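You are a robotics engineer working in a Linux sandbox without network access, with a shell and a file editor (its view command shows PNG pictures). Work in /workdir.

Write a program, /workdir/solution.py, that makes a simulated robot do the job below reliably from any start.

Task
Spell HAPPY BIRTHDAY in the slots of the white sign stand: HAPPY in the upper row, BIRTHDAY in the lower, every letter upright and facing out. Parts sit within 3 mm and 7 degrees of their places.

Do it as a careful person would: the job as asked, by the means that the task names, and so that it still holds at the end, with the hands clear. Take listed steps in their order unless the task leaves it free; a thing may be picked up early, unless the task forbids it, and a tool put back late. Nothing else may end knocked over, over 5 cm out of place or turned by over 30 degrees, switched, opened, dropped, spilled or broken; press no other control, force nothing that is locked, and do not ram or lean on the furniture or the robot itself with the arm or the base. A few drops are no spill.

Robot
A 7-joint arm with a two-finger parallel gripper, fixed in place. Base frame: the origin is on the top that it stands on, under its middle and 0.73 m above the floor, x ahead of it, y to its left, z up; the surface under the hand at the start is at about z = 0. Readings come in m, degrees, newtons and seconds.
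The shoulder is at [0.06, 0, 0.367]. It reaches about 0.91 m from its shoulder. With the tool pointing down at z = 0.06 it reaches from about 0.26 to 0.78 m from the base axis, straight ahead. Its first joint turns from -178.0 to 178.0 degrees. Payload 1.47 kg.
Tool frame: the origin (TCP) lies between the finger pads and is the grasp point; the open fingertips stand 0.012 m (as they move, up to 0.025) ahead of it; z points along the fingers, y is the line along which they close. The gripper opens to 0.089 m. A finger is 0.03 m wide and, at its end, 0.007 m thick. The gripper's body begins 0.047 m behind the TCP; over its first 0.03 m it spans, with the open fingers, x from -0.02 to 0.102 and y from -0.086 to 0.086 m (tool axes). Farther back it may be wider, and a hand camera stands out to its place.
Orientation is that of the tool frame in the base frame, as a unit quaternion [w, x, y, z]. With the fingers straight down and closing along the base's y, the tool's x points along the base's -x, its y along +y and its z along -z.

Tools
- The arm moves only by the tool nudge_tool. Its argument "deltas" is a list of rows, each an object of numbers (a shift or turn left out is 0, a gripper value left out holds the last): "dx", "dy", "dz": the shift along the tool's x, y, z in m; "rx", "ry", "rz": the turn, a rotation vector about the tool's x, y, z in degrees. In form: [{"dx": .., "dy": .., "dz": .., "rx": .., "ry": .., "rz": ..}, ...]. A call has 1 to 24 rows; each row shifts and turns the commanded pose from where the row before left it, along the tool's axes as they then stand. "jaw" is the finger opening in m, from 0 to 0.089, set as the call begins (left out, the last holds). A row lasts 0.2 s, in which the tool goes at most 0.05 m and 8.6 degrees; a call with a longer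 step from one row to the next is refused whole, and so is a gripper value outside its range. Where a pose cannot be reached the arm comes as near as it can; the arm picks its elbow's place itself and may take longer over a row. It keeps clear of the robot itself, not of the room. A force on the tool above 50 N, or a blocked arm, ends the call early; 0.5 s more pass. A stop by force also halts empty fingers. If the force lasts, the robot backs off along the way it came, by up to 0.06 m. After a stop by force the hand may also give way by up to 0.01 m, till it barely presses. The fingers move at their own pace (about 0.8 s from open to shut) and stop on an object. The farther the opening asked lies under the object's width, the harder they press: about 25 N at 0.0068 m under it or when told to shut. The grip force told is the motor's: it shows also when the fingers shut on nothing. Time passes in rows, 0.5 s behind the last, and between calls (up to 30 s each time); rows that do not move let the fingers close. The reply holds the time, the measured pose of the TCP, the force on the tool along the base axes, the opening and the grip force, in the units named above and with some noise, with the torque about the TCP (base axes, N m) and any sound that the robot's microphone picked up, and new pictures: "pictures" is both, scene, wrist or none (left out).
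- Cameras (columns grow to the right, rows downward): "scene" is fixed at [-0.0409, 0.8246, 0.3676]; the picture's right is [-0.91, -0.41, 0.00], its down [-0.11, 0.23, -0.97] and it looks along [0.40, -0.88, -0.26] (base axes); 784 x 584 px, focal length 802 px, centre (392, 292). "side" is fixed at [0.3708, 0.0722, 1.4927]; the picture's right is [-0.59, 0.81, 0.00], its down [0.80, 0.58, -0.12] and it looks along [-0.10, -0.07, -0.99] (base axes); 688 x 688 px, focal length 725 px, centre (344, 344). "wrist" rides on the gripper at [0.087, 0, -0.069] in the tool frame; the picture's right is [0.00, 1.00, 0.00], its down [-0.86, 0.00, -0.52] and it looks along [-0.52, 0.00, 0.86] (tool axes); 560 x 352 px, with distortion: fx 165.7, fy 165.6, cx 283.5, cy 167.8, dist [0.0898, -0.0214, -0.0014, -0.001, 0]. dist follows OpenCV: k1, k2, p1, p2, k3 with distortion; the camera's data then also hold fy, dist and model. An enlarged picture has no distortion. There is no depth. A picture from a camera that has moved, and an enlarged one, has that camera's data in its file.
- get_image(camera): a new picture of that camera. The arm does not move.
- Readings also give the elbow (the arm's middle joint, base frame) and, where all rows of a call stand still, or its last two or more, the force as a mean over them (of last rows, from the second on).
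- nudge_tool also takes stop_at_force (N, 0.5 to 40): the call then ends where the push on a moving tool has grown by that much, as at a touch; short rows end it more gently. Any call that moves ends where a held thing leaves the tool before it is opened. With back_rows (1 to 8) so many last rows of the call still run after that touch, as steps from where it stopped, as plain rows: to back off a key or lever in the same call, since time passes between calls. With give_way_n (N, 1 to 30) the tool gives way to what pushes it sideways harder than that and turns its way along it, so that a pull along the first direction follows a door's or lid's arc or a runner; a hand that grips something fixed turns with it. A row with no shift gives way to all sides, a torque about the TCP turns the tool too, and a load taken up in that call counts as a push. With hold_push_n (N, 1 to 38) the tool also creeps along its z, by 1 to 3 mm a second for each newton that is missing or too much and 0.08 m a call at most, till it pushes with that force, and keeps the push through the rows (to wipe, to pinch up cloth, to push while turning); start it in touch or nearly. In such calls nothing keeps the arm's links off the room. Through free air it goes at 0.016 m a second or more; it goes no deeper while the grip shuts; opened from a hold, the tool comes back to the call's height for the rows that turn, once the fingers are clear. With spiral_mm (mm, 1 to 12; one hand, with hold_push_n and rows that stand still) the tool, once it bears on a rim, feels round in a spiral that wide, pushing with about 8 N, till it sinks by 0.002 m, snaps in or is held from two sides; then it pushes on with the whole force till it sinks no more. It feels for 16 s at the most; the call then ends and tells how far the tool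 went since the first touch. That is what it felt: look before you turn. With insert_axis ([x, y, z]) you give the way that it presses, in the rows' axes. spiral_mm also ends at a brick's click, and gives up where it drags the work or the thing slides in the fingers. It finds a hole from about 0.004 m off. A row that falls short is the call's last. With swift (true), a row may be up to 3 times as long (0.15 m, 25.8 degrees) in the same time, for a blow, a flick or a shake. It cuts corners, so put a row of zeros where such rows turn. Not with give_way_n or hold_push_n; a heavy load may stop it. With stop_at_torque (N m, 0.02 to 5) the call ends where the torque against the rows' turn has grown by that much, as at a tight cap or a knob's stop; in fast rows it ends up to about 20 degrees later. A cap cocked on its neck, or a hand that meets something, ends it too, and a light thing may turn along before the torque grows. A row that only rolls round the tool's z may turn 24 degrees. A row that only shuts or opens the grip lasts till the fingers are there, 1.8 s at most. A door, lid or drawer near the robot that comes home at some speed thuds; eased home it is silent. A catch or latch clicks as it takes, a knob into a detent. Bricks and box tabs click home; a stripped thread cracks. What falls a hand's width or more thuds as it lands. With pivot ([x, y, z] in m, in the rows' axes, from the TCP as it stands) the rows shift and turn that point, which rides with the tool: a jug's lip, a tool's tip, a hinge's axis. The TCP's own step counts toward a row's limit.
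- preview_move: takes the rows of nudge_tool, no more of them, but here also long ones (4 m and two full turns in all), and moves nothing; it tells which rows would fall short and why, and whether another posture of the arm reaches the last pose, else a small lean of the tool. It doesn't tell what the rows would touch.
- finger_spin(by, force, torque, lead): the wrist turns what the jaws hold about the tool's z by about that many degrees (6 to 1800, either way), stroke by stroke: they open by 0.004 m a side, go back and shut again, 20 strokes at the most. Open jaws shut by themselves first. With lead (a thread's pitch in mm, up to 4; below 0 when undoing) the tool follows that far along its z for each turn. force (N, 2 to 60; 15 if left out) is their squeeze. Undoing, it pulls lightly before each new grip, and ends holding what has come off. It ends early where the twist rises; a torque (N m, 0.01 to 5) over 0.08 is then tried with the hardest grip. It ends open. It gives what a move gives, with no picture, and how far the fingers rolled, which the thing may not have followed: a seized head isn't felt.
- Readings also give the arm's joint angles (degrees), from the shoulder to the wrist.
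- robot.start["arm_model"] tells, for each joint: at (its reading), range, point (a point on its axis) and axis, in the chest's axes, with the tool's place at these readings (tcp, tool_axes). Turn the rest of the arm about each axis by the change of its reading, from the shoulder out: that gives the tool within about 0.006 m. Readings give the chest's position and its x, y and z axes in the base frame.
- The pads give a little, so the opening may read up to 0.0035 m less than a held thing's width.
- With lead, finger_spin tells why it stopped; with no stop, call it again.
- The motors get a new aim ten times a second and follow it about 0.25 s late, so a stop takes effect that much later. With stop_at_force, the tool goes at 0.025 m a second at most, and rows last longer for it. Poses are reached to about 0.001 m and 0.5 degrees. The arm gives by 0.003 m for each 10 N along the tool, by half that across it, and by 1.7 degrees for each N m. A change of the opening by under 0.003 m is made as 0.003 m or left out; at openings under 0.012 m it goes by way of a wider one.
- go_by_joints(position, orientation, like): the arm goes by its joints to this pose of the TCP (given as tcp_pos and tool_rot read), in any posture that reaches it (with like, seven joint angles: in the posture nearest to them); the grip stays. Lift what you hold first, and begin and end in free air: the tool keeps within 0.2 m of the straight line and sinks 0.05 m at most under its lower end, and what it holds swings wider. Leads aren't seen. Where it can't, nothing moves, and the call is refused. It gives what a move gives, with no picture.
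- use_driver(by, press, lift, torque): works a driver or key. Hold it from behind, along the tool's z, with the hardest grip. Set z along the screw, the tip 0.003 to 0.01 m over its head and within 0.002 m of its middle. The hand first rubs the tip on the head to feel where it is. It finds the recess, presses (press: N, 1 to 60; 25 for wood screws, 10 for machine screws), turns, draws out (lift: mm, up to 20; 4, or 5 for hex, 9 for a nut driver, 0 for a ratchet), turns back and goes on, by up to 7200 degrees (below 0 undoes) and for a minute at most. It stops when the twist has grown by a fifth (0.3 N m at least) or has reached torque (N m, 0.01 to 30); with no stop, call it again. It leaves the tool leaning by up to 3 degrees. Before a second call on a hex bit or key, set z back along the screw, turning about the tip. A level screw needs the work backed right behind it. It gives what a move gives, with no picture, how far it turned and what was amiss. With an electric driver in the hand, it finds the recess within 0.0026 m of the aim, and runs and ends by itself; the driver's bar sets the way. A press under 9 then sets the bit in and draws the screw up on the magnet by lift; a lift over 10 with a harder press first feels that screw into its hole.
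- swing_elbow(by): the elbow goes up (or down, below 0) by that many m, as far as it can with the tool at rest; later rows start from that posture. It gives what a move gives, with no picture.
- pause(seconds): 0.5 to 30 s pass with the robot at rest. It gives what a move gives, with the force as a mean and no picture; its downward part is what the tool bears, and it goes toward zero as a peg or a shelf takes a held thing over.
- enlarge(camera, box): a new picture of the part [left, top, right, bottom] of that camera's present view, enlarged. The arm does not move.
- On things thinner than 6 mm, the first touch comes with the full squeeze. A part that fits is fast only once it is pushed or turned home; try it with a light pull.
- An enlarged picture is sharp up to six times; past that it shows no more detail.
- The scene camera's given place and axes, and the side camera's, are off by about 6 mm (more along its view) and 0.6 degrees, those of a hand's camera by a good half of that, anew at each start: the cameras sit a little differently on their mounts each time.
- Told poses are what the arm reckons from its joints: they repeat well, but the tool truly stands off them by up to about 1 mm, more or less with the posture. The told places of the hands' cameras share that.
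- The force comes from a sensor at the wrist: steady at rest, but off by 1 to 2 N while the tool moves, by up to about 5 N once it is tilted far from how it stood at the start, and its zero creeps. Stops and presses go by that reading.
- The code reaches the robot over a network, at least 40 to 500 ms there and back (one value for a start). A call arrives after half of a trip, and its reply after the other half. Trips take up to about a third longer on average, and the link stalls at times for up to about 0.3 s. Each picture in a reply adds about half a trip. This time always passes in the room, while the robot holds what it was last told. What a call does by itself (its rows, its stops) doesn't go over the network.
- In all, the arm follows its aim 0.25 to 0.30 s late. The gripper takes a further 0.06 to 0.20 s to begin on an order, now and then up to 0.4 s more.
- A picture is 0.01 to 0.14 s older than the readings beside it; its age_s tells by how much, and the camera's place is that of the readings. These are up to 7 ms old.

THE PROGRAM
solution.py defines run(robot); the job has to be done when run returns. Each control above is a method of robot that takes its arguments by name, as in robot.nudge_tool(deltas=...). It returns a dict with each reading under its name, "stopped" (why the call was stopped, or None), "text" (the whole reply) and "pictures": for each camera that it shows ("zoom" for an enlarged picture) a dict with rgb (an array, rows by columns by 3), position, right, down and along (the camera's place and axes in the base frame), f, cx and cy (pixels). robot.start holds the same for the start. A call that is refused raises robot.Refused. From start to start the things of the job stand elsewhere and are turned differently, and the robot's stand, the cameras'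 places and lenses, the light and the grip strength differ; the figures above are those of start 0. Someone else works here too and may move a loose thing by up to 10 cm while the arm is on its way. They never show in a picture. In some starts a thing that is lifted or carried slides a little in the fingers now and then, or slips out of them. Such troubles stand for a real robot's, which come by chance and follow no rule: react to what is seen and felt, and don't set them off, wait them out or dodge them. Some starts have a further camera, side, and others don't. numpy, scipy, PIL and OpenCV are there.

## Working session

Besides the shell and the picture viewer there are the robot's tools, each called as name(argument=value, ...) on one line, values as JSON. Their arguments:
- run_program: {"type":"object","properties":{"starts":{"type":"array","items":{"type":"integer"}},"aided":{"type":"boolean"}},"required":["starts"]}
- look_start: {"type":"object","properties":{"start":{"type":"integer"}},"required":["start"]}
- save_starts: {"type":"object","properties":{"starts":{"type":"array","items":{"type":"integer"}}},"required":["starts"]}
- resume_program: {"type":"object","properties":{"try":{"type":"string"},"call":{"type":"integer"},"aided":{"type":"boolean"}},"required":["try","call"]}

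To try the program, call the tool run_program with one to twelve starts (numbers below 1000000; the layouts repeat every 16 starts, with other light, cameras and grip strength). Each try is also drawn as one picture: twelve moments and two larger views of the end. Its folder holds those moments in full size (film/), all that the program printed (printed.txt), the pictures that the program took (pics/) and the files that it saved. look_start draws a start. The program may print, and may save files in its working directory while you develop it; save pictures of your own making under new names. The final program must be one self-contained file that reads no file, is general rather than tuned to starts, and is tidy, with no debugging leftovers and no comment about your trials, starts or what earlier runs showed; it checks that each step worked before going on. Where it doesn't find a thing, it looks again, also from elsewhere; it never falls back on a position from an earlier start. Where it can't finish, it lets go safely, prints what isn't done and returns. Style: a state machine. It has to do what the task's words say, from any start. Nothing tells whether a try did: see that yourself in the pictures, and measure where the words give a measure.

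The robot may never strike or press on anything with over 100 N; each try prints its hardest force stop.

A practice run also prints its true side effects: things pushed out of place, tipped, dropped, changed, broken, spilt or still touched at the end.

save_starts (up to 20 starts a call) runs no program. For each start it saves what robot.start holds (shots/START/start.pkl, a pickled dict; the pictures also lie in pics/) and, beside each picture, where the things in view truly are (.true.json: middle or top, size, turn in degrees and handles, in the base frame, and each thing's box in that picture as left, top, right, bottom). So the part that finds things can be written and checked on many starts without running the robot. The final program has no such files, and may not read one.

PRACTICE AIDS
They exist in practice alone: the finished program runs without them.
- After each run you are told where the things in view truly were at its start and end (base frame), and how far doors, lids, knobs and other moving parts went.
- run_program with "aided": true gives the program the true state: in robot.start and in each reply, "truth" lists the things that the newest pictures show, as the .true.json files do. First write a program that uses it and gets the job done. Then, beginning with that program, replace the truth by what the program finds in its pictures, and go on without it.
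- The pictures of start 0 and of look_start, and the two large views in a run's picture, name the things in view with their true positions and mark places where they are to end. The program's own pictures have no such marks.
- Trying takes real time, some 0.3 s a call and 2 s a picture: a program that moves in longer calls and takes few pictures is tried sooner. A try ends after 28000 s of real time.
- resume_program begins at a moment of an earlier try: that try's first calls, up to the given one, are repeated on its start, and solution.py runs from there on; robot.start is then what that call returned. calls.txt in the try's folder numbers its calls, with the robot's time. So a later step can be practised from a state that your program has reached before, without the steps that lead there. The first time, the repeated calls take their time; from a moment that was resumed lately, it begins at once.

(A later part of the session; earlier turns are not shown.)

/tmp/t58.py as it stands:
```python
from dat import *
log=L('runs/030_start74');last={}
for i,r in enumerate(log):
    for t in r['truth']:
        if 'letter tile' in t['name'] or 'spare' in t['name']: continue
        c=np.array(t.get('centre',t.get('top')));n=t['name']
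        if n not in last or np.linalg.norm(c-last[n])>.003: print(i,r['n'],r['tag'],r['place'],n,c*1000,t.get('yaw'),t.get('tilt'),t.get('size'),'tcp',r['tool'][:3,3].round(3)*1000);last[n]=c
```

```bash
cd /workdir && cat src/e_arm.py src/f_plan.py
```

```text
# ---------------------------------------------------------------- moving

TRAVEL_Z = 0.19
SQUEEZE, JAW_PLAY = 0.008, 0.01


class Setback(Exception):
    """A step did not work out."""


class Dropped(Setback):
    """The tile has left the fingers."""


class Blocked(Setback):
    """Something is in the way of the hand."""


class Arm:
    """Keeps track of the arm's state and turns poses into calls."""

    def __init__(self, robot):
        self.robot = robot
        self.shut_to = None
        self.way_out = []
        self.note(robot.start)
        self.aim = self.tool
        self.lens = robot.start["pictures"]["wrist"]
        self.mount = inv(self.tool) @ camera_pose(self.lens)

    def note(self, reply):
        self.tool = shift(*reply["tcp_pos"])
        self.tool[:3, :3] = Rotation.from_quat(np.roll(reply["tool_rot"], -1)).as_matrix()
        self.joints = np.array(reply["joint angles"], float)
        self.jaw, self.push, self.stopped = reply["grip_width"], reply["ft_force"][2], reply.get("stopped")
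        if self.holding and self.jaw < self.shut_to + 0.002:
            self.shut_to, self.aim = None, self.tool
            raise Dropped("the tile has slipped out of the fingers")

    @property
    def holding(self):
        return self.shut_to is not None

    def arrived(self, target):
        """Whether the last move ended at its target; if not, the next one starts from where the tool is."""
        reached = not self.stopped and near(self.tool, target, 0.003, 2)
        self.aim = target if reached else self.tool
        return reached

    def rows(self, targets, step):
        rows, now = [], self.aim
        for target in targets:
            distance, angle = apart(now, target)
            count = int(np.ceil(max(distance / step, angle / min(8.0, 400 * step), 1)))
            travel, spin = (target[:3, 3] - now[:3, 3]) / count, rotation_of(inv(now) @ target) / count
            for _ in range(count):
                along = now[:3, :3].T @ travel
                rows.append(dict(zip(("dx", "dy", "dz", "rx", "ry", "rz"), map(float, [*along, *spin]))))
                now = now @ pose(along, spin)
        return rows

    def line(self, *targets, step=0.02, **options):
        """Move straight through the poses; tell whether the last one was reached."""
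        rows = self.rows(targets, step)
        for done in range(0, len(rows), 24):
            self.note(self.robot.nudge_tool(deltas=rows[done:done + 24], **options))
            if self.stopped:
                break
        return self.arrived(targets[-1])

    def open(self, jaw):
        self.shut_to = None
        self.line(self.aim, jaw=float(jaw))

    def grab(self, width, widest):
        """Shut the fingers; tell whether they hold something with a width in about this range."""
        self.line(self.aim, jaw=float(width - SQUEEZE))
        if width - 0.0055 < self.jaw < widest + 0.002:
            self.shut_to = width - SQUEEZE
        return self.holding

    def release(self):
        self.open(min(self.jaw + JAW_PLAY, JAW_MAX))

    def jump(self, target, like, splits=4):
        """Go by the joints to a pose; a way that is refused or swings wide is taken in halves."""
        if splits == 0 or bow(self.joints, like) < 0.14:
            quaternion = np.roll(Rotation.from_matrix(target[:3, :3]).as_quat(), 1)
            try:
                self.note(self.robot.go_by_joints(position=target[:3, 3].tolist(), orientation=quaternion.tolist(),
                                                  like=like.tolist()))
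                return self.arrived(target)
            except self.robot.Refused:
                if splits == 0:
                    return False
        middle = (self.joints + like) / 2
        return self.jump(tool_at(middle), middle, splits - 1) and self.jump(target, like, splits - 1)

    def travel(self, target, like):
        """Go by the joints to a pose, in the given posture; tell whether it was reached."""
        stops = [self.joints, *turning_stops(self.joints, like), like]
        legs = [route(start, end) for start, end in zip(stops, stops[1:])]
        if any(leg is None for leg in legs):
            return False
        way = [joints for leg in legs for joints in leg]
        return all(self.jump(tool_at(joints), joints) for joints in way[:-1]) and self.jump(target, like)

    def visit(self, paths, like=None):
        """Travel to the first pose of whichever path suits the arm best, and return that path or None."""
        options = []
        for rank, path in enumerate(paths):
            costs, starts = plan(path)
            costs = costs + 4 * rank + 0.06 * np.abs(starts - (self.joints if like is None else like)).max(1)
            options += [(costs[i], starts[i], path) for i in np.argsort(costs)[:12:4]]
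            if any(option[0] < 45 + 4 * rank for option in options):
                break
        for _, joints, path in sorted(options, key=first)[:6]:
            if self.travel(path[0], joints):
                return path
        return None

    def approach(self, tool, rise, **options):
        """Go to the hover that lies by `rise` above a pose, and keep the way back in mind."""
        path = self.visit(approaches(tool, rise))
        if path is None:
            raise Setback("the arm cannot get there")
        self.way_out = path[1::-1]
        if not self.line(path[1], step=0.015, **options):
            raise Blocked("the way down is blocked")

    def descend(self, tool, rise):
        """Go down gently from the hover to a pose; a touch just short of it will do."""
        self.way_out[0] = shift(*rise) @ tool
        if not self.line(self.way_out[0], tool, step=0.01, stop_at_force=6):
            if not near(self.tool, tool, 0.003, 3):
                raise Blocked("the fingers cannot get down to the tile")
            self.line(shift(z=0.001) @ self.aim)

    def withdraw(self):
        """Go back up by the way that the hand came down; tell whether it is up."""
        way = [tool for tool in self.way_out if tool[2, 3] > self.tool[2, 3] + 0.001]
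        if way and not self.line(*way):
            self.line(at_height(self.aim, way[-1][2, 3]))
        self.way_out = []
        return self.tool[2, 3] > CLEAR_Z

    def let_go(self):
        """Lower a held tile until it touches something, and release it; return the tool's pose there."""
        self.way_out = [at_height(self.aim, max(self.aim[2, 3], TRAVEL_Z))]
        self.line(at_height(self.aim, 0.02), step=0.005, stop_at_force=3)
        self.release()
        return self.tool

    def look(self, points=None):
        """A view from the wrist camera, enlarged to hold the given points."""
        size = np.array(self.lens["rgb"].shape[1::-1])
        box = np.array([[0, 0], size], float)
        if points is not None:
            local = apply(inv(self.tool @ self.mount), points)
            flat = local[:, :2] / np.maximum(local[:, 2:], 0.01)
            square = np.minimum((flat ** 2).sum(1, keepdims=True), 3)
            k1, k2 = self.lens["dist"][:2]
            pixels = flat * (1 + k1 * square + k2 * square ** 2) * self.lens["f"] + [self.lens["cx"], self.lens["cy"]]
            box = np.array([np.clip(pixels.min(0), 0, size - 40), np.clip(pixels.max(0), 40, size)])
        picture = self.robot.enlarge(camera="wrist", box=box.ravel().tolist())["pictures"]["zoom"]
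        return View(picture, self.tool, self.mount, self.jaw)


# ---------------------------------------------------------------- where to put the hand

# The camera, its strut, the box on the back of the gripper and the flange.
HAND_BOXES = [(shift(0.085, 0, -0.07), np.array([0.02, 0.018, 0.023])),
              (shift(0.055, 0, -0.11), np.array([0.02, 0.01, 0.025])),
              (shift(-0.045, 0, -0.11), np.array([0.01, 0.02, 0.02])),
              (shift(z=-0.21), np.array([0.04, 0.04, 0.056]))]
PICK_JAW = 0.034
PICK_RISE, PLACE_RISE = 0.051, 0.072
# The arm stops by itself short of its own base, and a tile that is let go this much too high still drops home.
SHORTFALL = shift(z=0.006)
# The room to leave a loose tile, lest the fingers catch it as well.
BERTH = TILE + [0.002, 0, 0.002]
CLUTTER_TOP = 0.125
MAX_TILT = 62
# Places on a board's mat, and the ways in which a tile may stand or lie there.
SPOTS = [shift(x, y, 0.009) for y in (-0.122, 0) for x in (0, -0.07, 0.07)]
STANDING = [turn(z=yaw) @ shift(z=TILE[2]) for yaw in range(0, 360, 30)]
LYING = [turn(z=yaw) @ shift(z=half) @ turn(x=90) @ turn(z=roll + flip)
         for yaw in (90, 270) for roll, half in ((0, TILE[1]), (90, TILE[0])) for flip in (0, 180)]
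LYING_DRAWBACK = 400
# Ways in which the closing fingers may turn a tile that they cannot take squarely, the mildest first.
SKEWS = [[np.eye(4)], [turn(z=20), turn(z=-20)],
         [turn(z=40), turn(z=-40), turn(x=20), turn(x=-20), turn(y=20), turn(y=-20)]]
# How to take a tile: the tool's pose, the tile's pose once it is gripped, the opening, and the step up to the hover.
Take = collections.namedtuple("Take", "tool gripped jaw rise")


@functools.cache
def hand_points(jaw):
    """Points all over the hand, in the tool frame."""
    return np.concatenate([apply(frame, np.r_[face_points(half, max(0.007, half.min() / 3))[0], corners(half)])
                           for frame, half in [*gripper_boxes(jaw), *HAND_BOXES]])


def clearance(points, boxes):
    """How far the points keep from the table and the boxes, up to 0.02; below 0 where one lies inside."""
    low, high = points.min(0) - 0.02, points.max(0) + 0.02
    least = min(points[:, 2].min(), 0.02)
    for frame, half in boxes:
        reach = np.abs(frame[:3, :3]) @ half
        if (frame[:3, 3] + reach > low).all() and (frame[:3, 3] - reach < high).all():
            least = min(least, (np.abs((points - frame[:3, 3]) @ frame[:3, :3]) - half).max(1).min())
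    return least


def tightness(gap):
    """The drawback of passing things at this distance."""
    return np.inf if gap < 0.002 else 15000 * max(0.0055 - gap, 0)


def vantages(target, azimuth, distance, height, tilts=(0,), swings=(0, 25, -25)):
    """Paths of one pose each, from which the camera looks at a place from the given side."""
    camera = target @ turn(z=azimuth) @ shift(distance)
    return [[camera @ turn(z=swing) @ shift(-0.087, 0, height) @ DOWN @ turn(y=-tilt)]
            for tilt in tilts for swing in swings]


def approaches(tool, rise):
    """Paths (entry, hover, tool) from the travelling height to a pose. `rise` leads from that pose to the hover."""
    hover = shift(*rise) @ tool
    outward = unit(hover[:2, 3] - SHOULDER[:2])
    return [[shift(*outward * offset) @ at_height(hover, max(TRAVEL_Z, hover[2, 3])), hover, tool]
            for offset in (0, -0.04, 0.06, -0.08, -0.14)]


def least_cost(paths):
    best = np.inf
    for path in paths:
        best = min(best, path_cost(path))
        if best < 40:
            break
    return best


def top_grips(tilt, side):
    """Tool poses in a tile's frame that take it by its faces from above, each with its drawback."""
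    return [(3 * abs(tilt) + 5000 * abs(aside) + 6000 * higher,
             shift(aside, 0, 0.014 + higher) @ turn(z=side) @ DOWN @ turn(y=tilt) @ shift(z=-0.01))
            for aside in (0, 0.004, -0.004) for higher in (0, 0.007, 0.013, 0.017)]


def width_in(grip):
    """How wide a tile is between the fingers."""
    return 2 * TILE[np.argmax(np.abs(grip[:3, 1]))]


def pad_contact(grip):
    """The points of a finger's pad, 4 square millimetres each, that touch the tile."""
    pad = np.mgrid[-14:15:2, :1, -29:0:2].reshape(3, -1).T / 1000 + [0, 0, tip_reach(width_in(grip))]
    points = apply(grip, pad)
    return points[(np.abs(points) < TILE).all(1)]


def opening_for(tool, frame):
    """The opening with which the fingers at a pose pass a tile."""
    points = apply(inv(tool) @ frame, face_points(TILE, 0.004)[0])
    between = points[(np.abs(points[:, 0]) < 0.019) & (points[:, 2] < TIP_SHUT + 0.003), 1]
    return min(round(2 * np.abs(between).max(initial=0) + JAW_PLAY, 3), JAW_MAX)


def hinders(frame, take):
    """Whether a tile at this pose is in the way of a take."""
    hand = apply(take.tool, np.r_[hand_points(take.jaw), hand_points(width_in(inv(take.gripped) @ take.tool))])
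    points = np.r_[hand, bounds([(take.gripped, TILE)], -0.004)]
    return any(clearance(points + take.rise * share, [(frame, BERTH)]) < 0.0015 for share in (0, 0.3, 0.6))


class Planner:
    """Finds grips and resting places among the boxes and the clutter.

    It shuns tool poses that have been tried or blocked, places that may be occupied, and grips for which any of the
    movable tiles would have to go.
    """

    def __init__(self, boxes, clutter, boards, tried=(), blocked=(), occupied=(), movable=()):
        self.boxes, self.clutter, self.boards = boxes, clutter, boards
        self.tried, self.blocked, self.occupied, self.movable = tried, blocked, occupied, movable
        self.sequels = {}

    def gap(self, tool, jaw):
        return clearance(apply(tool, hand_points(jaw)), self.boxes)

    def risk(self, tool):
        """The drawback of having the hand where unknown things may stand, or where it has failed before."""
        points = apply(tool, hand_points(PICK_JAW))
        crowding = lookup(self.clutter, cells(points[points[:, 2] < CLUTTER_TOP]) + 0.5)
        return (0.3 * crowding.sum() + 1800 * (crowding.max(initial=0.6) - 0.6)
                + 150 * sum(near(tool, other, 0.01, 5) for other in self.tried)
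                + 250 * sum(near(tool, other, 0.07, 25) for other in self.blocked))

    def squeeze(self, start, end):
        """The drawback of the tight room in which the hand takes a tile at one pose and lets it go at another."""
        return tightness(self.gap(start, PICK_JAW)) + min(tightness(self.gap(end, 2 * TILE[1])),
                                                         100 + tightness(self.gap(SHORTFALL @ end, 2 * TILE[1])))

    def direct_take(self, start, end):
        """The best way to take an upright tile so that it can go straight to its end pose, or None."""
        best, lowest = None, 900
        for tilt, side in itertools.product((0, 8, -8, 16, -16, 24, -24, 32, -32), (0, 180)):
            if 3 * abs(tilt) + 30 > lowest:
                break
            cost, grip = min(((drawback + self.squeeze(start @ grip, end @ grip), grip)
                              for drawback, grip in top_grips(tilt, side)), key=first)
            for frame, rise in ((start, PICK_RISE), (end, PLACE_RISE)):
                if cost < lowest:
                    tool = frame @ grip
                    cost += min(self.risk(tool), 300) + least_cost(approaches(tool, frame[:3, 2] * rise))
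            if cost < lowest:
                best, lowest = Take(start @ grip, start, PICK_JAW, start[:3, 2] * PICK_RISE), cost
        return best

    def way_up(self, tool, jaw, gripped):
        """A step by which the hand and the tile can leave a pose: straight up, else back along the fingers."""
        points = np.r_[apply(tool, hand_points(jaw)), bounds([(gripped, TILE)], -0.004)]
        for rise in (np.array([0, 0, PICK_RISE]), -tool[:3, 2] * PLACE_RISE):
            if all(clearance(points + rise * share, self.boxes) > 0.001 for share in (0.3, 0.6, 1)):
                return rise
        return None

    def free_takes(self, frame, skew, to_stand):
        """The firm grips for which a tile in this pose leaves room: (drawback, Take)."""
        gripped = shift(*frame[:3, 3]) @ skew @ shift(*-frame[:3, 3]) @ frame
        for across, side, tilt, aside in itertools.product((np.eye(4), turn(z=90), turn(x=90)), (0, 180),
                                                           range(0, 360, 15), (0, 0.008, -0.008, 0.016, -0.016)):
            aim = across @ turn(z=side) @ DOWN @ turn(y=tilt) @ shift(aside)
            if lean(gripped @ aim @ DOWN) > MAX_TILT or to_stand and lean(aim @ DOWN) > MAX_TILT:
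                continue
            for depth in np.arange(0.008, -0.025, -0.0015):
                grip = aim @ shift(z=depth - tip_reach(width_in(aim)))
                tool, contact = gripped @ grip, pad_contact(grip)
                if len(contact) < 14:
                    break
                jaw = opening_for(tool, frame)
                if self.gap(tool, width_in(aim)) > 0.0015 and self.gap(tool, jaw) > 0.0015:
                    rise = self.way_up(tool, jaw, gripped)
                    if rise is not None:
                        take = Take(tool, gripped, jaw, rise)
                        drawback = 2500 / len(contact) + 4000 * np.linalg.norm(contact.mean(0)) + self.risk(tool)
                        yield drawback + 250 * sum(hinders(other, take) for other in self.movable), take
                        break

    def free_rests(self, grip, ways):
        """The poses on the mats in which a tile that is held by this grip may be put down: (drawback, pose)."""
        hand = hand_points(width_in(grip) + JAW_PLAY)
        for board, spot, way in itertools.product(self.boards, SPOTS, ways):
            frame = board @ spot @ way
            tool = frame @ grip
            gap = clearance(np.r_[apply(tool, hand), bounds([(frame, TILE)], 0.002)] + [0, 0, 0.008], self.boxes)
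            stretch = 300 * abs(np.linalg.norm(frame[:2, 3] - SHOULDER[:2]) - 0.45)
            doubt = 500 * any(near(frame, other, 0.05, 181) for other in self.occupied)
            yield stretch + doubt + self.risk(tool) + tightness(gap - 0.002), frame

    def any_rest(self, grip, held):
        """Where to put a tile down just as it is held, without tilting the hand: its pose, or None."""
        way = shift(*-held[:3, 3]) @ held
        low = apply(way, np.r_[apply(grip, hand_points(width_in(grip) + JAW_PLAY)), corners(TILE)])[:, 2].min()
        options = self.free_rests(grip, [turn(z=yaw) @ shift(z=-low) @ way for yaw in range(0, 360, 30)])
        return next((frame for cost, frame in sorted(options, key=first)
                     if cost < np.inf and path_cost(approaches(frame @ grip, [0, 0, PICK_RISE])[0]) < 300), None)

    def best_rest(self, grip, limit=1500, to_stand=False):
        """Where best to put down a tile that is held by this grip: (cost, the tile's pose or None)."""
        ways = STANDING if to_stand else STANDING + LYING
        options = self.free_rests(grip, [way for way in ways if lean(way @ grip @ DOWN) < MAX_TILT])
        best = None
        for cost, frame in sorted(options, key=lambda option: option[0] + LYING_DRAWBACK * (lean(option[1]) > 45))[:40]:
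            lies = lean(frame) > 45
            if cost + LYING_DRAWBACK * lies + 40 < limit:
                cost += least_cost(approaches(frame @ grip, [0, 0, PICK_RISE])[:1])
                if lies and cost + LYING_DRAWBACK < limit:
                    cost += self.sequel(frame)
                elif lies:
                    continue
                if cost < limit:
                    limit, best = cost, frame
        return limit, best

    def sequel(self, frame):
        """The cost of standing up a tile that has been laid down in this pose."""
        if frame.tobytes() not in self.sequels:
            cost, take = self.righting_take(frame, to_stand=True)
            self.sequels[frame.tobytes()] = np.inf if take is None else max(cost + 100, LYING_DRAWBACK)
        return self.sequels[frame.tobytes()]

    def righting_take(self, frame, to_stand=False):
        """The best way to take a tile so as to stand it up in the open, now or with the next grip: (cost, Take)."""
        best, lowest = None, 700 if to_stand else 1800
        for skews in SKEWS[:1] if to_stand else SKEWS:
            options, tried = [], set()
            for cost, take in (option for skew in skews for option in self.free_takes(frame, skew, to_stand)):
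                grip = inv(take.gripped) @ take.tool
                options.append((cost + LYING_DRAWBACK * (lean(grip @ DOWN) > MAX_TILT), cost, take, grip))
            for hope, cost, take, grip in sorted(options, key=first):
                kind = tuple(take.tool[:3, :3].round(2).flat)
                if hope + 100 < lowest and kind not in tried:
                    tried.add(kind)
                    cost += least_cost(approaches(take.tool, take.rise))
                    rest_cost, rest = self.best_rest(grip, lowest - cost, to_stand)
                    if rest is not None:
                        best, lowest = take, cost + rest_cost
            if best is not None:
                break
        return lowest, best
```

```bash
cd /workdir && cat src/b_kin.py src/c_view.py src/d_seek.py
```

```text
# ---------------------------------------------------------------- arm kinematics

SHOULDER = np.array([0.06, 0.0, 0.367])
UPPER_ARM = np.array([0.0525, 0.0, 0.293])
FOREARM = np.array([-0.0775, 0.0, 0.3426])
HAND = np.array([-0.076, 0.0, 0.247])
TOOL_AT_ZERO = np.diag([-1.0, -1.0, 1.0])
LIMITS = np.array([[-175, 175], [-116, 118], [-175, 175], [28, 181], [-175, 175], [-95, 178], [-175, 175.0]])
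LIMIT_COMFORT = np.array([15, 15, 15, 8, 12, 15, 15.0])

# Balls (link, centre, radius) that roughly fill the robot. Link 0 is the fixed part, link 7 the tool.
INNER_BALLS = [(0, (0, 0, -0.24), 0.055), (0, (0, 0, -0.17), 0.048), (0, (0, 0, -0.1), 0.048),
               (1, (0, 0, 0), 0.052), (2, (0, 0.06, 0), 0.052), (2, (0, 0.095, 0), 0.05),
               (2, (0, 0.075, 0.07), 0.05), (2, (0, 0.02, 0.13), 0.048)]
OUTER_BALLS = [(5, (0, -0.04, -0.11), 0.03), (5, (0, -0.075, -0.05), 0.028), (5, (0, -0.06, 0), 0.04),
               (6, (0, 0, 0), 0.04), (6, (-0.076, 0, 0), 0.045), (6, (-0.076, 0, 0.07), 0.042),
               (7, (0, 0, -0.09), 0.045), (7, (0.085, 0, -0.07), 0.025)]
ELBOW_BALLS = [(2, (0, 0.075, 0.07), 0.05), (2, (0, 0, 0.19), 0.05), (3, (0, 0, 0), 0.06),
               (4, (0, -0.08, 0), 0.05), (4, (-0.06, -0.05, 0.07), 0.05)]
MAST, MAST_RADIUS = np.array([-0.095, 0.165]), 0.03
HAND_EXTREMES = np.array([(0, 0, 0.055), (0.1, 0, -0.05), (0, 0.06, 0), (0, -0.06, 0)])
CLEAR_Z = 0.128
TURNING_ARM = (-13.0, 0.0, 136.0)
VIA_SPREAD = np.array([15, 20, 15, 20, 20, 20, 10.0])


def about(axis, degrees):
    """A stack of rotation matrices about the y (1) or z (2) axis."""
    cos, sin = np.cos(np.radians(degrees)), np.sin(np.radians(degrees))
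    i, j = (axis + 1) % 3, (axis + 2) % 3
    result = np.zeros(cos.shape + (3, 3))
    result[..., axis, axis] = 1
    result[..., i, i], result[..., j, j], result[..., i, j], result[..., j, i] = cos, cos, -sin, sin
    return result


def links(joints):
    """Origins and axes of the links 0 to 7 for a stack of postures."""
    origins = [np.tile(SHOULDER, (len(joints), 1))]
    axes = [np.tile(np.eye(3), (len(joints), 1, 1))]
    for i in range(7):
        axes.append(axes[-1] @ about(1 if i % 2 else 2, joints[:, i]))
        offset = {2: UPPER_ARM, 4: FOREARM, 6: HAND}.get(i, np.zeros(3))
        origins.append(origins[-1] + axes[-1 if i == 2 else -2] @ offset)
    axes[7] = axes[7] @ TOOL_AT_ZERO
    return origins, axes


def postures(tool, spacing=3.0):
    """The postures that put the tool at a pose, one for each branch and sampled angle of the last joint."""
    plain = np.degrees(np.arctan2(tool[1, 3], tool[0, 3] - SHOULDER[0])) - heading(tool)
    q7 = plain + np.arange(0, 360, spacing)
    hand = tool[:3, :3] @ TOOL_AT_ZERO @ about(2, -q7)
    wrist = tool[:3, 3] - SHOULDER - hand @ HAND
    upper, fore = np.linalg.norm(UPPER_ARM), np.linalg.norm(FOREARM)
    straight = np.arctan2(UPPER_ARM[0], UPPER_ARM[2]) - np.arctan2(FOREARM[0], FOREARM[2])
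    found = []
    with np.errstate(invalid="ignore"):
        q4 = np.degrees(straight + np.arccos(((wrist ** 2).sum(1) - upper ** 2 - fore ** 2) / (2 * upper * fore)))
        in_forearm = about(1, -q4) @ UPPER_ARM + FOREARM
        in_hand = np.einsum("nji,nj->ni", hand, wrist)
        roll = np.degrees(np.arcsin(-in_hand[:, 1] / in_forearm[:, 0]))
        for q5, sign in itertools.product((roll, 180 - roll), (1, -1)):
            q6 = np.degrees(np.arctan2(in_forearm[:, 0] * np.cos(np.radians(q5)), in_forearm[:, 2])
                            - np.arctan2(in_hand[:, 0], in_hand[:, 2]))
            arm = hand @ about(1, -q6) @ about(2, -q5) @ about(1, -q4)
            q1 = np.degrees(np.arctan2(sign * arm[:, 1, 2], sign * arm[:, 0, 2]))
            q2 = np.degrees(sign * np.arccos(np.clip(arm[:, 2, 2], -1, 1)))
            q3 = np.degrees(np.arctan2(sign * arm[:, 2, 1], -sign * arm[:, 2, 0]))
            found.append(np.stack([q1, q2, q3, q4, q5, q6, q7], 1))
    found = np.concatenate(found)
    middle = LIMITS.mean(1)
    found = (found[np.isfinite(found).all(1)] - middle + 180) % 360 - 180 + middle
    return found[((found > LIMITS[:, 0] + 2) & (found < LIMITS[:, 1] - 2)).all(1)]


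def body_gap(origins, axes):
    """The narrowest gap between the hand and the robot's own body, or between the elbow and the mast."""
    def placed(balls):
        return (np.stack([origins[k] + axes[k] @ np.array(centre, float) for k, centre, _ in balls], 1),
                np.array([radius for _, _, radius in balls]))

    (inner, inner_r), (outer, outer_r), (elbow, elbow_r) = map(placed, (INNER_BALLS, OUTER_BALLS, ELBOW_BALLS))
    gap = (np.linalg.norm(inner[:, :, None] - outer[:, None], axis=-1) - inner_r[:, None] - outer_r).min((1, 2))
    return np.minimum(gap, (np.linalg.norm(elbow[..., :2] - MAST, axis=-1) - elbow_r - MAST_RADIUS).min(1))


def strain(joints):
    """How awkward postures are: near a joint's end or the robot's body, with the wrist low or the elbow swung out."""
    origins, axes = links(joints)
    margin = np.minimum(joints - LIMITS[:, 0], LIMITS[:, 1] - joints)
    swing = np.degrees(np.arcsin(np.minimum(np.abs(axes[4][:, 2, 1]), 1)))
    return (150 * (np.maximum(1 - margin / LIMIT_COMFORT, 0) ** 2).sum(1) + 1000 * (margin < 1).any(1)
            + 150 * np.maximum(1 - body_gap(origins, axes) / 0.06, 0) ** 2 + 1000 * (origins[3][:, 2] < 0.3)
            + 4000 * np.maximum(0.165 - origins[6][:, 2], 0) + 1000 * (origins[6][:, 2] < 0.115)
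            + swing + 0.25 * np.abs(joints[:, 4]) + 0.15 * np.abs(joints[:, 2]))


def follow(joints, target):
    """Predict a straight move from each posture: the end postures and the worst strain on the way."""
    origins, axes = links(joints)
    start, start_axes = origins[7], axes[7]
    swing = Rotation.from_matrix(target[:3, :3] @ start_axes[0].T).as_rotvec()
    length = max(np.linalg.norm(target[:3, 3] - start[0]), 0.3 * np.linalg.norm(swing), 1e-3)
    steps = int(np.ceil(length / 0.005))
    worst = np.zeros(len(joints))
    for share in np.arange(1, steps + 1) / steps:
        aim = start + (target[:3, 3] - start) * share
        aim_axes = Rotation.from_rotvec(swing * share).as_matrix() @ start_axes
        before = joints
        for _ in range(3):
            origins, axes = links(joints)
            spins = np.stack([axes[i + 1][:, :, 1 if i % 2 else 2] for i in range(7)], 1)
            arms = origins[7][:, None] - np.stack(origins[1:], 1)
            jacobian = np.concatenate([np.cross(spins, arms), spins], 2)
            error = np.concatenate([aim - origins[7], 0.5 * np.cross(axes[7], aim_axes, axis=1).sum(2)], 1)
            square = jacobian.transpose(0, 2, 1) @ jacobian + 1e-6 * np.eye(6)
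            joints = joints + np.degrees(jacobian @ np.linalg.solve(square, error[..., None]))[..., 0]
        degrees_per_mm = np.abs(joints - before).max(1) * steps / length / 1000
        short = np.linalg.norm(error[:, :3], axis=1) > 0.002
        worst = np.maximum(worst, strain(joints) + 25 * degrees_per_mm + 1000 * short)
    return joints, worst


def plan(path):
    """Postures for a path's first pose from which straight moves reach the others: (costs, postures), best first."""
    if any(len(postures(tool, 6.0)) == 0 for tool in path[1:]):
        return np.zeros(0), np.zeros((0, 7))
    starts = postures(path[0])
    if len(starts) == 0:
        return np.zeros(0), starts
    cost = strain(starts)
    keep = np.argsort(cost)[:120]
    starts, cost, joints = starts[keep], cost[keep], starts[keep]
    for tool in path[1:]:
        joints, worst = follow(joints, tool)
        cost = np.maximum(cost, worst)
    order = [i for i in np.argsort(cost) if cost[i] < 1000]
    return cost[order], starts[order]


def path_cost(path):
    costs, _ = plan(path)
    return costs[0] if len(costs) else np.inf


def tool_at(joints):
    origins, axes = links(joints[None])
    result = shift(*origins[7][0])
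    result[:3, :3] = axes[7][0]
    return result


def room(joints):
    """For each posture: the height of the lowest point of the hand and a held tile, and the gap to the body."""
    origins, axes = links(joints)
    return (origins[7][:, None, 2] + axes[7][:, 2] @ HAND_EXTREMES.T).min(1), body_gap(origins, axes)


def route(start, end):
    """Postures through which a move by the joints stays high and clear of the body, or None."""
    heights, gaps = room(np.array([start, end]))
    floor, least_gap = min(CLEAR_Z, heights.min() - 0.003), min(0.03, gaps.min() - 0.003)

    def free(ways):
        height, gap = room(ways.reshape(-1, 7))
        return ((height > floor) & (gap > least_gap)).reshape(ways.shape[:-1]).all(0)

    if free(np.linspace(start, end, 30)):
        return [end]
    dice = np.random.default_rng(0)
    stops = start + dice.uniform(0, 1, (400, 1)) * (end - start) + dice.normal(0, 1, (400, 7)) * VIA_SPREAD
    stops = np.clip(stops, LIMITS[:, 0] + 8, LIMITS[:, 1] - 8)
    stops = stops[free(np.linspace(start, stops, 20)) & free(np.linspace(stops, end, 20))]
    if len(stops) == 0:
        return None
    detour = np.linalg.norm(stops - start, axis=1) + np.linalg.norm(stops - end, axis=1)
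    return [stops[np.argmin(detour + 0.1 * strain(stops))], end]


def turning_stops(start, end):
    """Postures in which the wrist is straightened and turned over, high above the table."""
    sweep = end[4] - start[4]
    if abs(sweep) < 70:
        return []
    places = links(np.array([start, end]))[0][7] - SHOULDER
    arm = [np.degrees(np.arctan2(places[:, 1], places[:, 0])).mean(), *TURNING_ARM]
    roll = np.clip(end[6], max(-165, -165 - sweep), min(165, 165 - sweep))
    return [np.array([*arm, start[4], 0, roll + sweep]), np.array([*arm, end[4], 0, roll])]


def bow(start, end):
    """How far the tool leaves the straight line in a move by the joints."""
    one, middle, other = links(np.linspace(start, end, 3))[0][7]
    return np.linalg.norm(middle - (one + other) / 2)


# ---------------------------------------------------------------- pictures

TIP_OPEN, TIP_SHUT, JAW_MAX = 0.012, 0.025, 0.089
# A finger's thickness between two distances from its tip.
FINGER = [(0.008, 0, 0.02), (0.012, 0.02, 0.038), (0.028, 0.038, 0.05), (0.046, 0.05, 0.09)]
WORK_AREA = np.array([[0.05, -0.88], [0.9, 0.88]])
CELL = 0.0025
ROBOT_BOXES = [(shift(0, 0.0375, 0.075), np.array([0.137, 0.175, 0.019])),
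               (shift(0, 0.0375, 0.03), np.array([0.115, 0.15, 0.03])),
               (shift(0, 0, 0.25), np.array([0.07, 0.07, 0.25]))]


def camera_pose(picture):
    result = shift(*picture["position"])
    result[:3, :3] = Rotation.from_matrix(np.array([picture[k] for k in ("right", "down", "along")]).T).as_matrix()
    return result


def tip_reach(jaw):
    """How far the fingertips stand ahead of the TCP."""
    return TIP_SHUT - (TIP_SHUT - TIP_OPEN) * (jaw / JAW_MAX) ** 2.5


def gripper_boxes(jaw):
    """Boxes (pose in the tool frame, half size) that fill the gripper's body, fingers and finger links."""
    tip, boxes = tip_reach(jaw), [(shift(z=-0.1), np.array([0.036, 0.055, 0.054]))]
    for side, (thick, front, back) in itertools.product((1, -1), FINGER):
        middle = shift(y=side * (jaw + thick) / 2, z=tip - (front + back) / 2)
        boxes.append((middle, np.array([0.015, thick / 2, (back - front) / 2])))
    return boxes


def grown(boxes, by):
    return [(frame, half + by) for frame, half in boxes]


def placed(frame, boxes):
    return [(frame @ middle, half) for middle, half in boxes]


def hidden(eye, points, boxes):
    """Which points are hidden from the eye by any of the boxes."""
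    result = np.zeros(len(points), bool)
    for frame, half in boxes:
        back = inv(frame)
        origin = apply(back, eye)
        ray = apply(back, points) - origin
        ray[np.abs(ray) < 1e-9] = 1e-9
        one, other = (-half - origin) / ray, (half - origin) / ray
        enter, leave = np.minimum(one, other).max(1), np.maximum(one, other).min(1)
        result |= (enter < leave) & (enter < 1) & (leave > 0)
    return result


def lookup(image, pixels):
    """Interpolate an image at an array of pixel positions."""
    flat = (pixels.reshape(-1, 2) - 0.5).astype(np.float32)
    grid = np.pad(flat, ((0, -len(flat) % 256 + 256), (0, 0))).reshape(-1, 256, 2)
    values = cv2.remap(image, grid, None, cv2.INTER_LINEAR, borderMode=cv2.BORDER_REPLICATE)
    return values.reshape(-1, *image.shape[2:])[:len(flat)].reshape(*pixels.shape[:-1], *image.shape[2:])


class View:
    """An undistorted picture of the wrist camera, with the hand's pose when it was taken."""

    def __init__(self, picture, tool, mount, jaw):
        self.image = cv2.GaussianBlur(picture["rgb"].astype(np.float32), (0, 0), 0.7)
        self.size = np.array(self.image.shape[1::-1])
        self.focal, self.centre = picture["f"], np.array([picture["cx"], picture["cy"]])
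        self.tool, self.mount, self.jaw = tool, mount, jaw

    @property
    def camera(self):
        return self.tool @ self.mount

    @property
    def eye(self):
        return self.camera[:3, 3]

    def project(self, points):
        local = apply(inv(self.camera), points)
        return self.centre + self.focal * local[..., :2] / np.maximum(local[..., 2:], 1e-4)

    def shows(self, points, boxes=(), border=3):
        """Which points lie in the picture, behind neither the gripper nor any of the boxes."""
        pixels = self.project(points)
        inside = ((pixels > border) & (pixels < self.size - border)).all(-1)
        gripper = placed(self.tool, grown(gripper_boxes(self.jaw), 0.002))
        inside[inside] = ~hidden(self.eye, points[inside], [*gripper, *boxes])
        return inside

    def colours(self, points):
        return lookup(self.image, self.project(points))


def table_grid(z):
    xs, ys = (np.arange(low, high, CELL) for low, high in WORK_AREA.T)
    return np.stack(np.broadcast_arrays(xs[:, None], ys, z), -1)


def top_views(views, z):
    """Each view laid on the plane at height z, with the table's colour as (1, 1, 1), and how sharp it is there."""
    grid = table_grid(z)
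    pictures, weights = [], []
    for view in views:
        weight = view.shows(grid, ROBOT_BOXES) * (view.focal * (view.eye[2] - z)
                                                  / ((grid - view.eye) ** 2).sum(-1)) ** 3
        picture = view.colours(grid)
        sample = picture[::4, ::4][weight[::4, ::4] > 0.15 * weight.max()]
        warm = sample[sample[:, 0] > 1.25 * sample[:, 2]]
        pictures.append(picture / np.median(warm if len(warm) > 50 else sample, axis=0))
        weights.append(weight)
    return np.array(pictures), np.array(weights)


def mosaic(views, z):
    pictures, weights = top_views(views, z)
    return (((pictures * weights[..., None]).sum(0) + 1) / (weights.sum(0)[..., None] + 1)).astype(np.float32)


# ---------------------------------------------------------------- finding a tile that has fallen or been moved

RESTING = [turn(x=90), turn(y=90), np.eye(4)]
# A tile's edges: the direction of each and the normals of the two faces that meet there.
EDGES = np.array([np.roll(np.eye(3), -axis, 0) * [[1], [one], [other]]
                  for axis, one, other in itertools.product(range(3), (1, -1), (1, -1))])


def relief(boxes):
    """For each cell of the table: the height of what stands on it."""
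    heights = np.zeros(table_grid(0).shape[:2], np.float32)
    for frame, half in sorted(boxes, key=lambda box: bounds([box])[:, 2].max()):
        points = bounds([(frame, half)])
        cv2.fillConvexPoly(heights, cv2.convexHull(np.rint(cells(points)).astype(np.int32)), points[:, 2].max())
    return heights


def cells(points):
    return (points[..., 1::-1] - WORK_AREA[0, ::-1]) / CELL


def clutter_map(views, boxes):
    """From 0 to 1 for each cell: how near it is to something darker than the table that is none of the boxes."""
    dark = (mosaic(views, 0.06).min(-1) < 0.83) & (relief(grown(boxes, 0.025)) == 0)
    dark = cv2.dilate(cv2.erode(dark.astype(np.float32), np.ones((9, 9))), np.ones((25, 25)))
    return cv2.GaussianBlur(dark, (0, 0), 0.015 / CELL)


def akin(colours, colour):
    """From 0 to 1: how well colours could be the given one, in any light and with any white balance."""
    angle = np.degrees(np.arccos(np.clip(unit(colours + 8) @ unit(colour + 8), -1, 1)))
    return 1 / (1 + (angle / 11) ** 4)


def novelty(view, before):
    """From 0 to 1 for each pixel: how much it differs from all pixels near it in an earlier view from the same pose."""
    now, then, window = np.log(view.image + 15), np.log(before.image + 15), np.ones((5, 5))
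    now = now - np.median(now - then, axis=(0, 1))
    excess = now - np.clip(now, cv2.erode(then, window), cv2.dilate(then, window))
    return np.clip(np.linalg.norm(excess, axis=-1) / 0.15 - 0.2, 0.02, 1)


def cover(view, boxes):
    """1 for the pixels in which one of the boxes lies, else 0."""
    mask = np.zeros(view.image.shape[:2], np.float32)
    for box in boxes:
        points = bounds([box])
        if view.shows(points, border=-30).any():
            cv2.fillConvexPoly(mask, cv2.convexHull(np.rint(view.project(points)).astype(np.int32)), 1)
    return mask


def tile_candidates(views, signs, heights, last_seen, count):
    """The places at which the views' signs of a tile agree best: (score, frame), best first."""
    grid = table_grid(heights + 0.012)
    seen = [view.shows(grid, ROBOT_BOXES) * (view.eye[2] / np.linalg.norm(grid - view.eye, axis=-1)) ** 2
            for view in views]
    score = sum(weight * lookup(picture, view.project(grid)) for view, picture, weight in zip(views, signs, seen))
    score = cv2.GaussianBlur(score / (sum(seen) + 0.2), (0, 0), 0.008 / CELL)
    score /= 1 + (np.linalg.norm(grid[..., :2] - last_seen[:2, 3], axis=-1) / 0.22) ** 3
    found = []
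    for _ in range(count):
        cell = np.unravel_index(np.argmax(score), score.shape)
        found.append((score[cell], shift(*grid[cell]) @ shift(z=-0.012)))
        score[np.linalg.norm(grid[..., :2] - grid[cell][:2], axis=-1) < 0.04] = 0
    return found


def outline_score(views, places, axes, colour, reach):
    """For each pose: how much of a tile's outline there has its colour within `reach` inside and another outside."""
    along, front, side = EDGES.transpose(1, 0, 2)
    points = ((front + side) + along * np.array([-0.6, 0, 0.6])[:, None, None]) * TILE
    total = 0
    for view in views:
        sight = np.einsum("nji,nj->ni", axes, view.eye - places)[:, None] - points[1]
        which, edge = np.nonzero((sight * front).sum(-1) * (sight * side).sum(-1) < 0)
        out = unit(np.cross(along[edge], sight[which, edge]))
        out *= reach * np.sign((out * points[1, edge]).sum(-1, keepdims=True))
        inner, outer = (view.colours(places[which] + (axes[which] @ (points[:, edge] + sign * out).transpose(1, 2, 0)
                                                      ).transpose(2, 0, 1)) for sign in (-1, 1))
        contrast = np.tanh(np.linalg.norm(np.log((inner + 15) / (outer + 15)), axis=-1) / 0.25)
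        inside, outside = akin(inner, colour), akin(outer, colour)
        score = (contrast * inside * (1 - 0.4 * outside)).mean(0)
        weight = np.sqrt(along[edge] @ TILE)
        total = total + np.bincount(which, score * weight) / np.bincount(which, weight)
    return total / len(views)


def likely_poses(views, spot, colour, heights, dice):
    """Poses near a spot at which the views seem to show a tile, the likeliest first."""
    if len(views) < 2:
        return []
    count, chains = 40000, 40
    turns = (Rotation.from_rotvec(dice.normal(0, 1, (count, 3)) * dice.choice((0, 0.35), (count, 1)))
             * Rotation.from_euler("z", dice.uniform(0, np.pi, (count, 1)))
             * Rotation.from_matrix(np.array(RESTING)[dice.choice(3, count, p=(0.5, 0.25, 0.25)), :3, :3]))
    axes = turns.as_matrix()
    places = spot[:3, 3] + dice.normal(0, 1, (count, 3)) * dice.choice((0.01, 0.025), (count, 1))
    points = places[:, None] + (corners(TILE - 0.002) * [[[1, 1, share]] for share in (0.33, 1)]
                                ).reshape(-1, 3) @ axes.transpose(0, 2, 1)
    places[:, 2] += (lookup(heights, cells(points) + 0.5) - points[..., 2]).max(1) + 0.002
    score = outline_score(views, places, axes, colour, 0.004)
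    best = np.argsort(-score)[:chains]
    for reach in (0.004, 0.003, 0.003, 0.002, 0.002, 0.0015, 0.001, 0.001):
        steps = dice.normal(0, 1, (chains, 60, 6)) * dice.uniform(0, reach, (chains, 60, 1))
        steps[:, 0] = 0
        places = (places[best, None] + steps[..., :3]).reshape(-1, 3)
        axes = Rotation.from_rotvec(45 * steps[..., 3:].reshape(-1, 3)).as_matrix() @ axes[best].repeat(60, 0)
        score = outline_score(views, places, axes, colour, reach)
        best = score.reshape(chains, 60).argmax(1) + 60 * np.arange(chains)
    return [pose(places[i], Rotation.from_matrix(axes[i]).as_rotvec(degrees=True))
            for i in best[np.argsort(-score[best])]]
```

```bash
cd /workdir && python3 - < /tmp/t58.py | cut -c1-260 | head -60; cat dev/log.py; cat dev/drops2.py; ls runs/030_start74
```

```text
0 2 survey None sign stand [ 261. -300.   33.] -28.0 0 [0.3, 0.108, 0.066] tcp [ 255. -337.  385.]
0 2 survey None favour jar lid [ 565. -250.   81.] 90.0 0 [0.071, 0.071, 0.014] tcp [ 255. -337.  385.]
1 5 survey None kraft party bag [582. -99.  60.] None None None tcp [ 427. -133.  385.]
2 7 survey None left letter board [391.  -9.  14.] -82.0 2 [0.27, 0.28, 0.019] tcp [426. 134. 385.]
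3 9 survey None favour box [412. 430.  33.] 3.0 0 [0.061, 0.061, 0.057] tcp [255. 338. 385.]
3 9 survey None fruit chew bar [ 84. 378.  10.] 0.0 0 [0.09, 0.026, 0.012] tcp [255. 338. 385.]
4 11 survey None fruit chew bar [ 80. 425.  10.] 5.0 0 [0.09, 0.026, 0.012] tcp [196. 419. 300.]
4 11 survey None fruit chew bar [ 84. 378.  10.] 0.0 0 [0.09, 0.026, 0.012] tcp [196. 419. 300.]
5 13 survey None favour box [492. 431.  33.] -2.0 0 [0.061, 0.061, 0.057] tcp [415. 259. 300.]
7 17 survey None favour jar [ 565. -250.   43.] 90.0 0 [0.072, 0.071, 0.085] tcp [ 416. -258.  299.]
17 39 take_stock None right letter board [ 368. -628.   10.] -113.0 0 [0.27, 0.28, 0.019] tcp [ 265. -584.  200.]
51 174 search 6 favour box [412. 430.  33.] 3.0 0 [0.061, 0.061, 0.057] tcp [254. 338. 384.]
52 176 search 6 fruit chew bar [ 80. 425.  10.] 5.0 0 [0.09, 0.026, 0.012] tcp [196. 418. 300.]
52 176 search 6 fruit chew bar [ 84. 378.  10.] 0.0 0 [0.09, 0.026, 0.012] tcp [196. 418. 300.]
53 178 search 6 favour box [492. 431.  33.] -2.0 0 [0.061, 0.061, 0.057] tcp [415. 260. 300.]
70 223 examine 6 kraft party bag [585. -96.  62.] None None None tcp [503. 107. 170.]
88 285 search 8 favour box [412. 430.  33.] 3.0 0 [0.061, 0.061, 0.057] tcp [254. 338. 385.]
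89 287 search 8 fruit chew bar [ 80. 425.  10.] 5.0 0 [0.09, 0.026, 0.012] tcp [196. 418. 300.]
89 287 search 8 fruit chew bar [ 84. 378.  10.] 0.0 0 [0.09, 0.026, 0.012] tcp [196. 418. 300.]
90 289 search 8 favour box [492. 431.  33.] -2.0 0 [0.061, 0.061, 0.057] tcp [415. 260. 300.]
122 372 put_down 8 kraft party bag [587. -94.  61.] None None None tcp [471. -70. 116.]
123 379 examine 8 kraft party bag [590. -89.  61.] None None None tcp [513. -27. 170.]
123 379 examine 8 left letter board [394.  -4.  13.] -81.0 2 [0.27, 0.28, 0.019] tcp [513. -27. 170.]
124 381 examine 8 left letter board [398.   2.  13.] -79.0 2 [0.27, 0.28, 0.019] tcp [456. -50. 170.]
124 381 examine 8 kraft party bag [598. -83.  61.] None None None tcp [456. -50. 170.]
125 383 examine 8 kraft party bag [606. -79.  60.] None None None tcp [ 478. -106.  170.]
126 385 examine 8 kraft party bag [609. -79.  60.] None None None tcp [535. -84. 170.]
130 395 search 8 favour box [419. 437.  33.] 4.0 0 [0.061, 0.061, 0.057] tcp [254. 337. 384.]
131 397 search 8 fruit chew bar [ 80. 425.  10.] 5.0 0 [0.09, 0.026, 0.012] tcp [196. 419. 300.]
131 397 search 8 fruit chew bar [ 84. 378.  10.] 0.0 0 [0.09, 0.026, 0.012] tcp [196. 419. 300.]
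132 399 search 8 favour box [499. 440.  33.] -1.0 0 [0.061, 0.061, 0.057] tcp [415. 259. 300.]
133 401 search 8 kraft party bag [603. -98.  61.] None None None tcp [499.  -0. 300.]
145 425 examine 8 kraft party bag [ 600. -104.   61.] None None None tcp [562.   0. 160.]
146 428 pick 8 kraft party bag [ 596. -110.   61.] None None None tcp [504. -44. 115.]
147 434 insert 8 left letter board [395.  -2.  13.] -80.0 1 [0.27, 0.28, 0.019] tcp [ 217. -242.  175.]
152 452 search 9 kraft party bag [ 593. -115.   61.] None None None tcp [ 427. -133.  386.]
154 456 search 9 favour box [419. 437.  33.] 4.0 0 [0.061, 0.061, 0.057] tcp [254. 338. 385.]
155 458 search 9 fruit chew bar [ 80. 425.  10.] 5.0 0 [0.09, 0.026, 0.012] tcp [196. 418. 300.]
155 458 search 9 fruit chew bar [ 84. 378.  10.] 0.0 0 [0.09, 0.026, 0.012] tcp [196. 418. 300.]
156 460 search 9 favour box [499. 440.  33.] -1.0 0 [0.061, 0.061, 0.057] tcp [415. 259. 300.]
174 504 search 9 favour box [419. 437.  33.] 4.0 0 [0.061, 0.061, 0.057] tcp [255. 338. 385.]
175 506 search 9 fruit chew bar [ 80. 425.  10.] 5.0 0 [0.09, 0.026, 0.012] tcp [196. 418. 300.]
175 506 search 9 fruit chew bar [ 84. 378.  10.] 0.0 0 [0.09, 0.026, 0.012] tcp [196. 418. 300.]
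176 508 search 9 favour box [499. 440.  33.] -1.0 0 [0.061, 0.061, 0.057] tcp [415. 260. 301.]
192 617 examine 9 kraft party bag [ 588. -122.   61.] None None None tcp [521.  -3. 170.]
192 617 examine 9 left letter board [393.  -6.  13.] -81.0 1 [0.27, 0.28, 0.019] tcp [521.  -3. 170.]
194 621 examine 9 kraft party bag [ 585. -126.   61.] None None None tcp [491. -84. 170.]
195 623 examine 9 kraft party bag [ 582. -129.   61.] None None None tcp [546. -58. 170.]
197 627 examine 9 left letter board [388. -12.  13.] -84.0 1 [0.27, 0.28, 0.019] tcp [453.  11. 160.]
198 630 pick 9 kraft party bag [ 578. -135.   61.] None None None tcp [497. -47. 116.]
199 636 insert 9 left letter board [385. -16.  13.] -85.0 1 [0.27, 0.28, 0.019] tcp [ 243. -257.  176.]
208 671 search 11 kraft party bag [ 571. -144.   61.] None None None tcp [ 427. -133.  385.]
210 675 search 11 favour box [419. 437.  33.] 4.0 0 [0.061, 0.061, 0.057] tcp [254. 338. 385.]
211 677 search 11 fruit chew bar [ 80. 425.  10.] 5.0 0 [0.09, 0.026, 0.012] tcp [195. 418. 299.]
211 677 search 11 fruit chew bar [ 84. 378.  10.] 0.0 0 [0.09, 0.026, 0.012] tcp [195. 418. 299.]
212 679 search 11 favour box [499. 440.  33.] -1.0 0 [0.061, 0.061, 0.057] tcp [415. 260. 300.]
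246 764 search 12 favour box [419. 437.  33.] 4.0 0 [0.061, 0.061, 0.057] tcp [255. 338. 384.]
247 766 search 12 fruit chew bar [ 80. 425.  10.] 5.0 0 [0.09, 0.026, 0.012] tcp [196. 418. 300.]
247 766 search 12 fruit chew bar [ 84. 378.  10.] 0.0 0 [0.09, 0.026, 0.012] tcp [196. 418. 300.]
248 768 search 12 favour box [499. 440.  33.] -1.0 0 [0.061, 0.061, 0.057] tcp [414. 259. 300.]


# ================= DEV
import pickle,builtins,time,traceback,sys
np.set_printoptions(suppress=True,precision=2,linewidth=200)
_f=open('log.txt','w');LOG=[];G={'state':'','truth':[],'n':0}
def say(*a,show=False):
    builtins.print(*a,file=_f,flush=True)
    if show: builtins.print(*a)
def tp(t): return pose(t['centre'],[0,0,t['yaw']])
def err(A,B):
    E=inv(A)@B;return np.r_[E[:3,3]*1000,rotation_of(E)].round(1)
class Spy:
    def __init__(s,robot): s.r=robot;s.start=robot.start;s.Refused=robot.Refused
    def __getattr__(s,name):
        def call(**k):
            G['n']+=1;r=getattr(s.r,name)(**k)
            if name=='enlarge':
                G['truth']=r.get('truth',[]);a=G['job'].arm;p=dict(r['pictures']['zoom']);p['rgb']=cv2.imencode('.jpg',p['rgb'],[cv2.IMWRITE_JPEG_QUALITY,97,cv2.IMWRITE_JPEG_SAMPLING_FACTOR,0x111111])[1];j=G['job']
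                LOG.append(dict(tag=G['state'],n=G['n'],pic=p,truth=G['truth'],tool=a.tool,mount=a.mount,jaw=a.jaw,stand=j.stand,boards=list(j.boards),hold=j.hold,place=j.tile and j.tile.place,tiles=[dict(frame=t.frame if t.located else None,last=t.frame,palette=[t.colour],place=t.place,seated=t.seated) for t in j.tiles]))
            else:
                G['reply']=r
                if r.get('stopped') or k.get('stop_at_force',9)<=4: say('   ',G['n'],name,r.get('stopped'),r['tcp_pos'],'F',r['ft_force'],'T',r['torque'],r['grip_width'])
            return r
        return call
_fit=fit
def fit(views,model,frame,spread,*a,**k):
    out=_fit(views,model,frame,spread,*a,**k);F=out[0];name='sign' if isinstance(model,StandModel) else 'letter';T=[t for t in G['truth'] if name in t['name'] and 'board' not in t['name']];e=''
    if T:
        t=min(T,key=lambda t:np.linalg.norm(t['centre'][:2]-F[:2,3]));P=tp(t)
        if name=='sign': P[2,3]=0
        if abs(heading(inv(P)@F))>90: P=P@turn(z=180)
        e=(err(P,F),t['tilt']) if t['tilt']<8 else (((F[:3,3]-P[:3,3])*1000).round(1),'lean %.0f/%d'%(lean(F),t['tilt']))
    say('    fit',len(LOG)-1,name,len(views),'sup %.2f'%out[1],'moved',err(frame,F),'vs truth',*e);return out
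def _wrap(name):
    old=getattr(Job,name)
    def new(s):
        G['state']=name;t=s.tile;say(G['n'],'t',G.get('reply',{}).get('time_s'),name.upper(),t and t.place,s.arm.joints.round())
        try: return old(s)
        except Exception as e:
            say('  !!',G['n'],name,t and t.place,type(e).__name__,e,s.arm.tool[:3,3],show=True);raise
    setattr(Job,name,new)
for _s in State:
    if _s.name!='DONE': _wrap(_s.name.lower())
def run(robot):
    G['job']=job=Job(Spy(robot))
    try: job.run()
    except Exception: traceback.print_exc(file=sys.stdout)
    finally:
        pickle.dump(LOG,open('log.pkl','wb'));say('end',G['n'],G['reply']['time_s'],sum(t.seated for t in job.tiles),[t.setbacks for t in job.tiles if t.setbacks],show=True)
_arrived=Arm.arrived
def _arr(s,target):
    ok=_arrived(s,target)
    if not ok and not s.stopped: say('    short',G['n'],err(target,s.tool),s.joints.round(),G['reply']['text'][:260].replace('\n',' '))
    return ok
Arm.arrived=_arr

_carry0=Job.carry;DROPPED=set();dice=None
def _carry(s):
    global dice,PLAN
    arm=s.arm;tile=s.tile
    if dice is None: dice=np.random.default_rng(int(abs(s.stand[1,3])*1e4));PLAN=set(dice.choice(13,4,replace=False))
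    if tile.place not in PLAN or tile.place in DROPPED: return _carry0(s)
    DROPPED.add(tile.place);seat=s.seat(tile);a=arm.tool[:3,3];G['state']='dropping'
    for _ in range(20):
        u=dice.uniform(0,1);P=shift(*((seat[:2,3]-a[:2])*u+dice.normal(0,.01,2)))@arm.tool
        if arm.visit([[P@turn(z=d)] for d in dice.permutation([0,30,-30,60,-60])]): break
    v=dice.normal(0,.03,2);arm.shut_to=None;arm.line(shift(*v)@arm.aim@turn(*dice.normal(0,4,3)),step=.012,jaw=.02)
    say(G['n'],'TEST DROP',tile.place,arm.tool[:3,3]);raise Dropped('test')
Job.carry=_carry
calls.txt
film
film.png
log.pkl
log.txt
pics
printed.txt
solution.py
```

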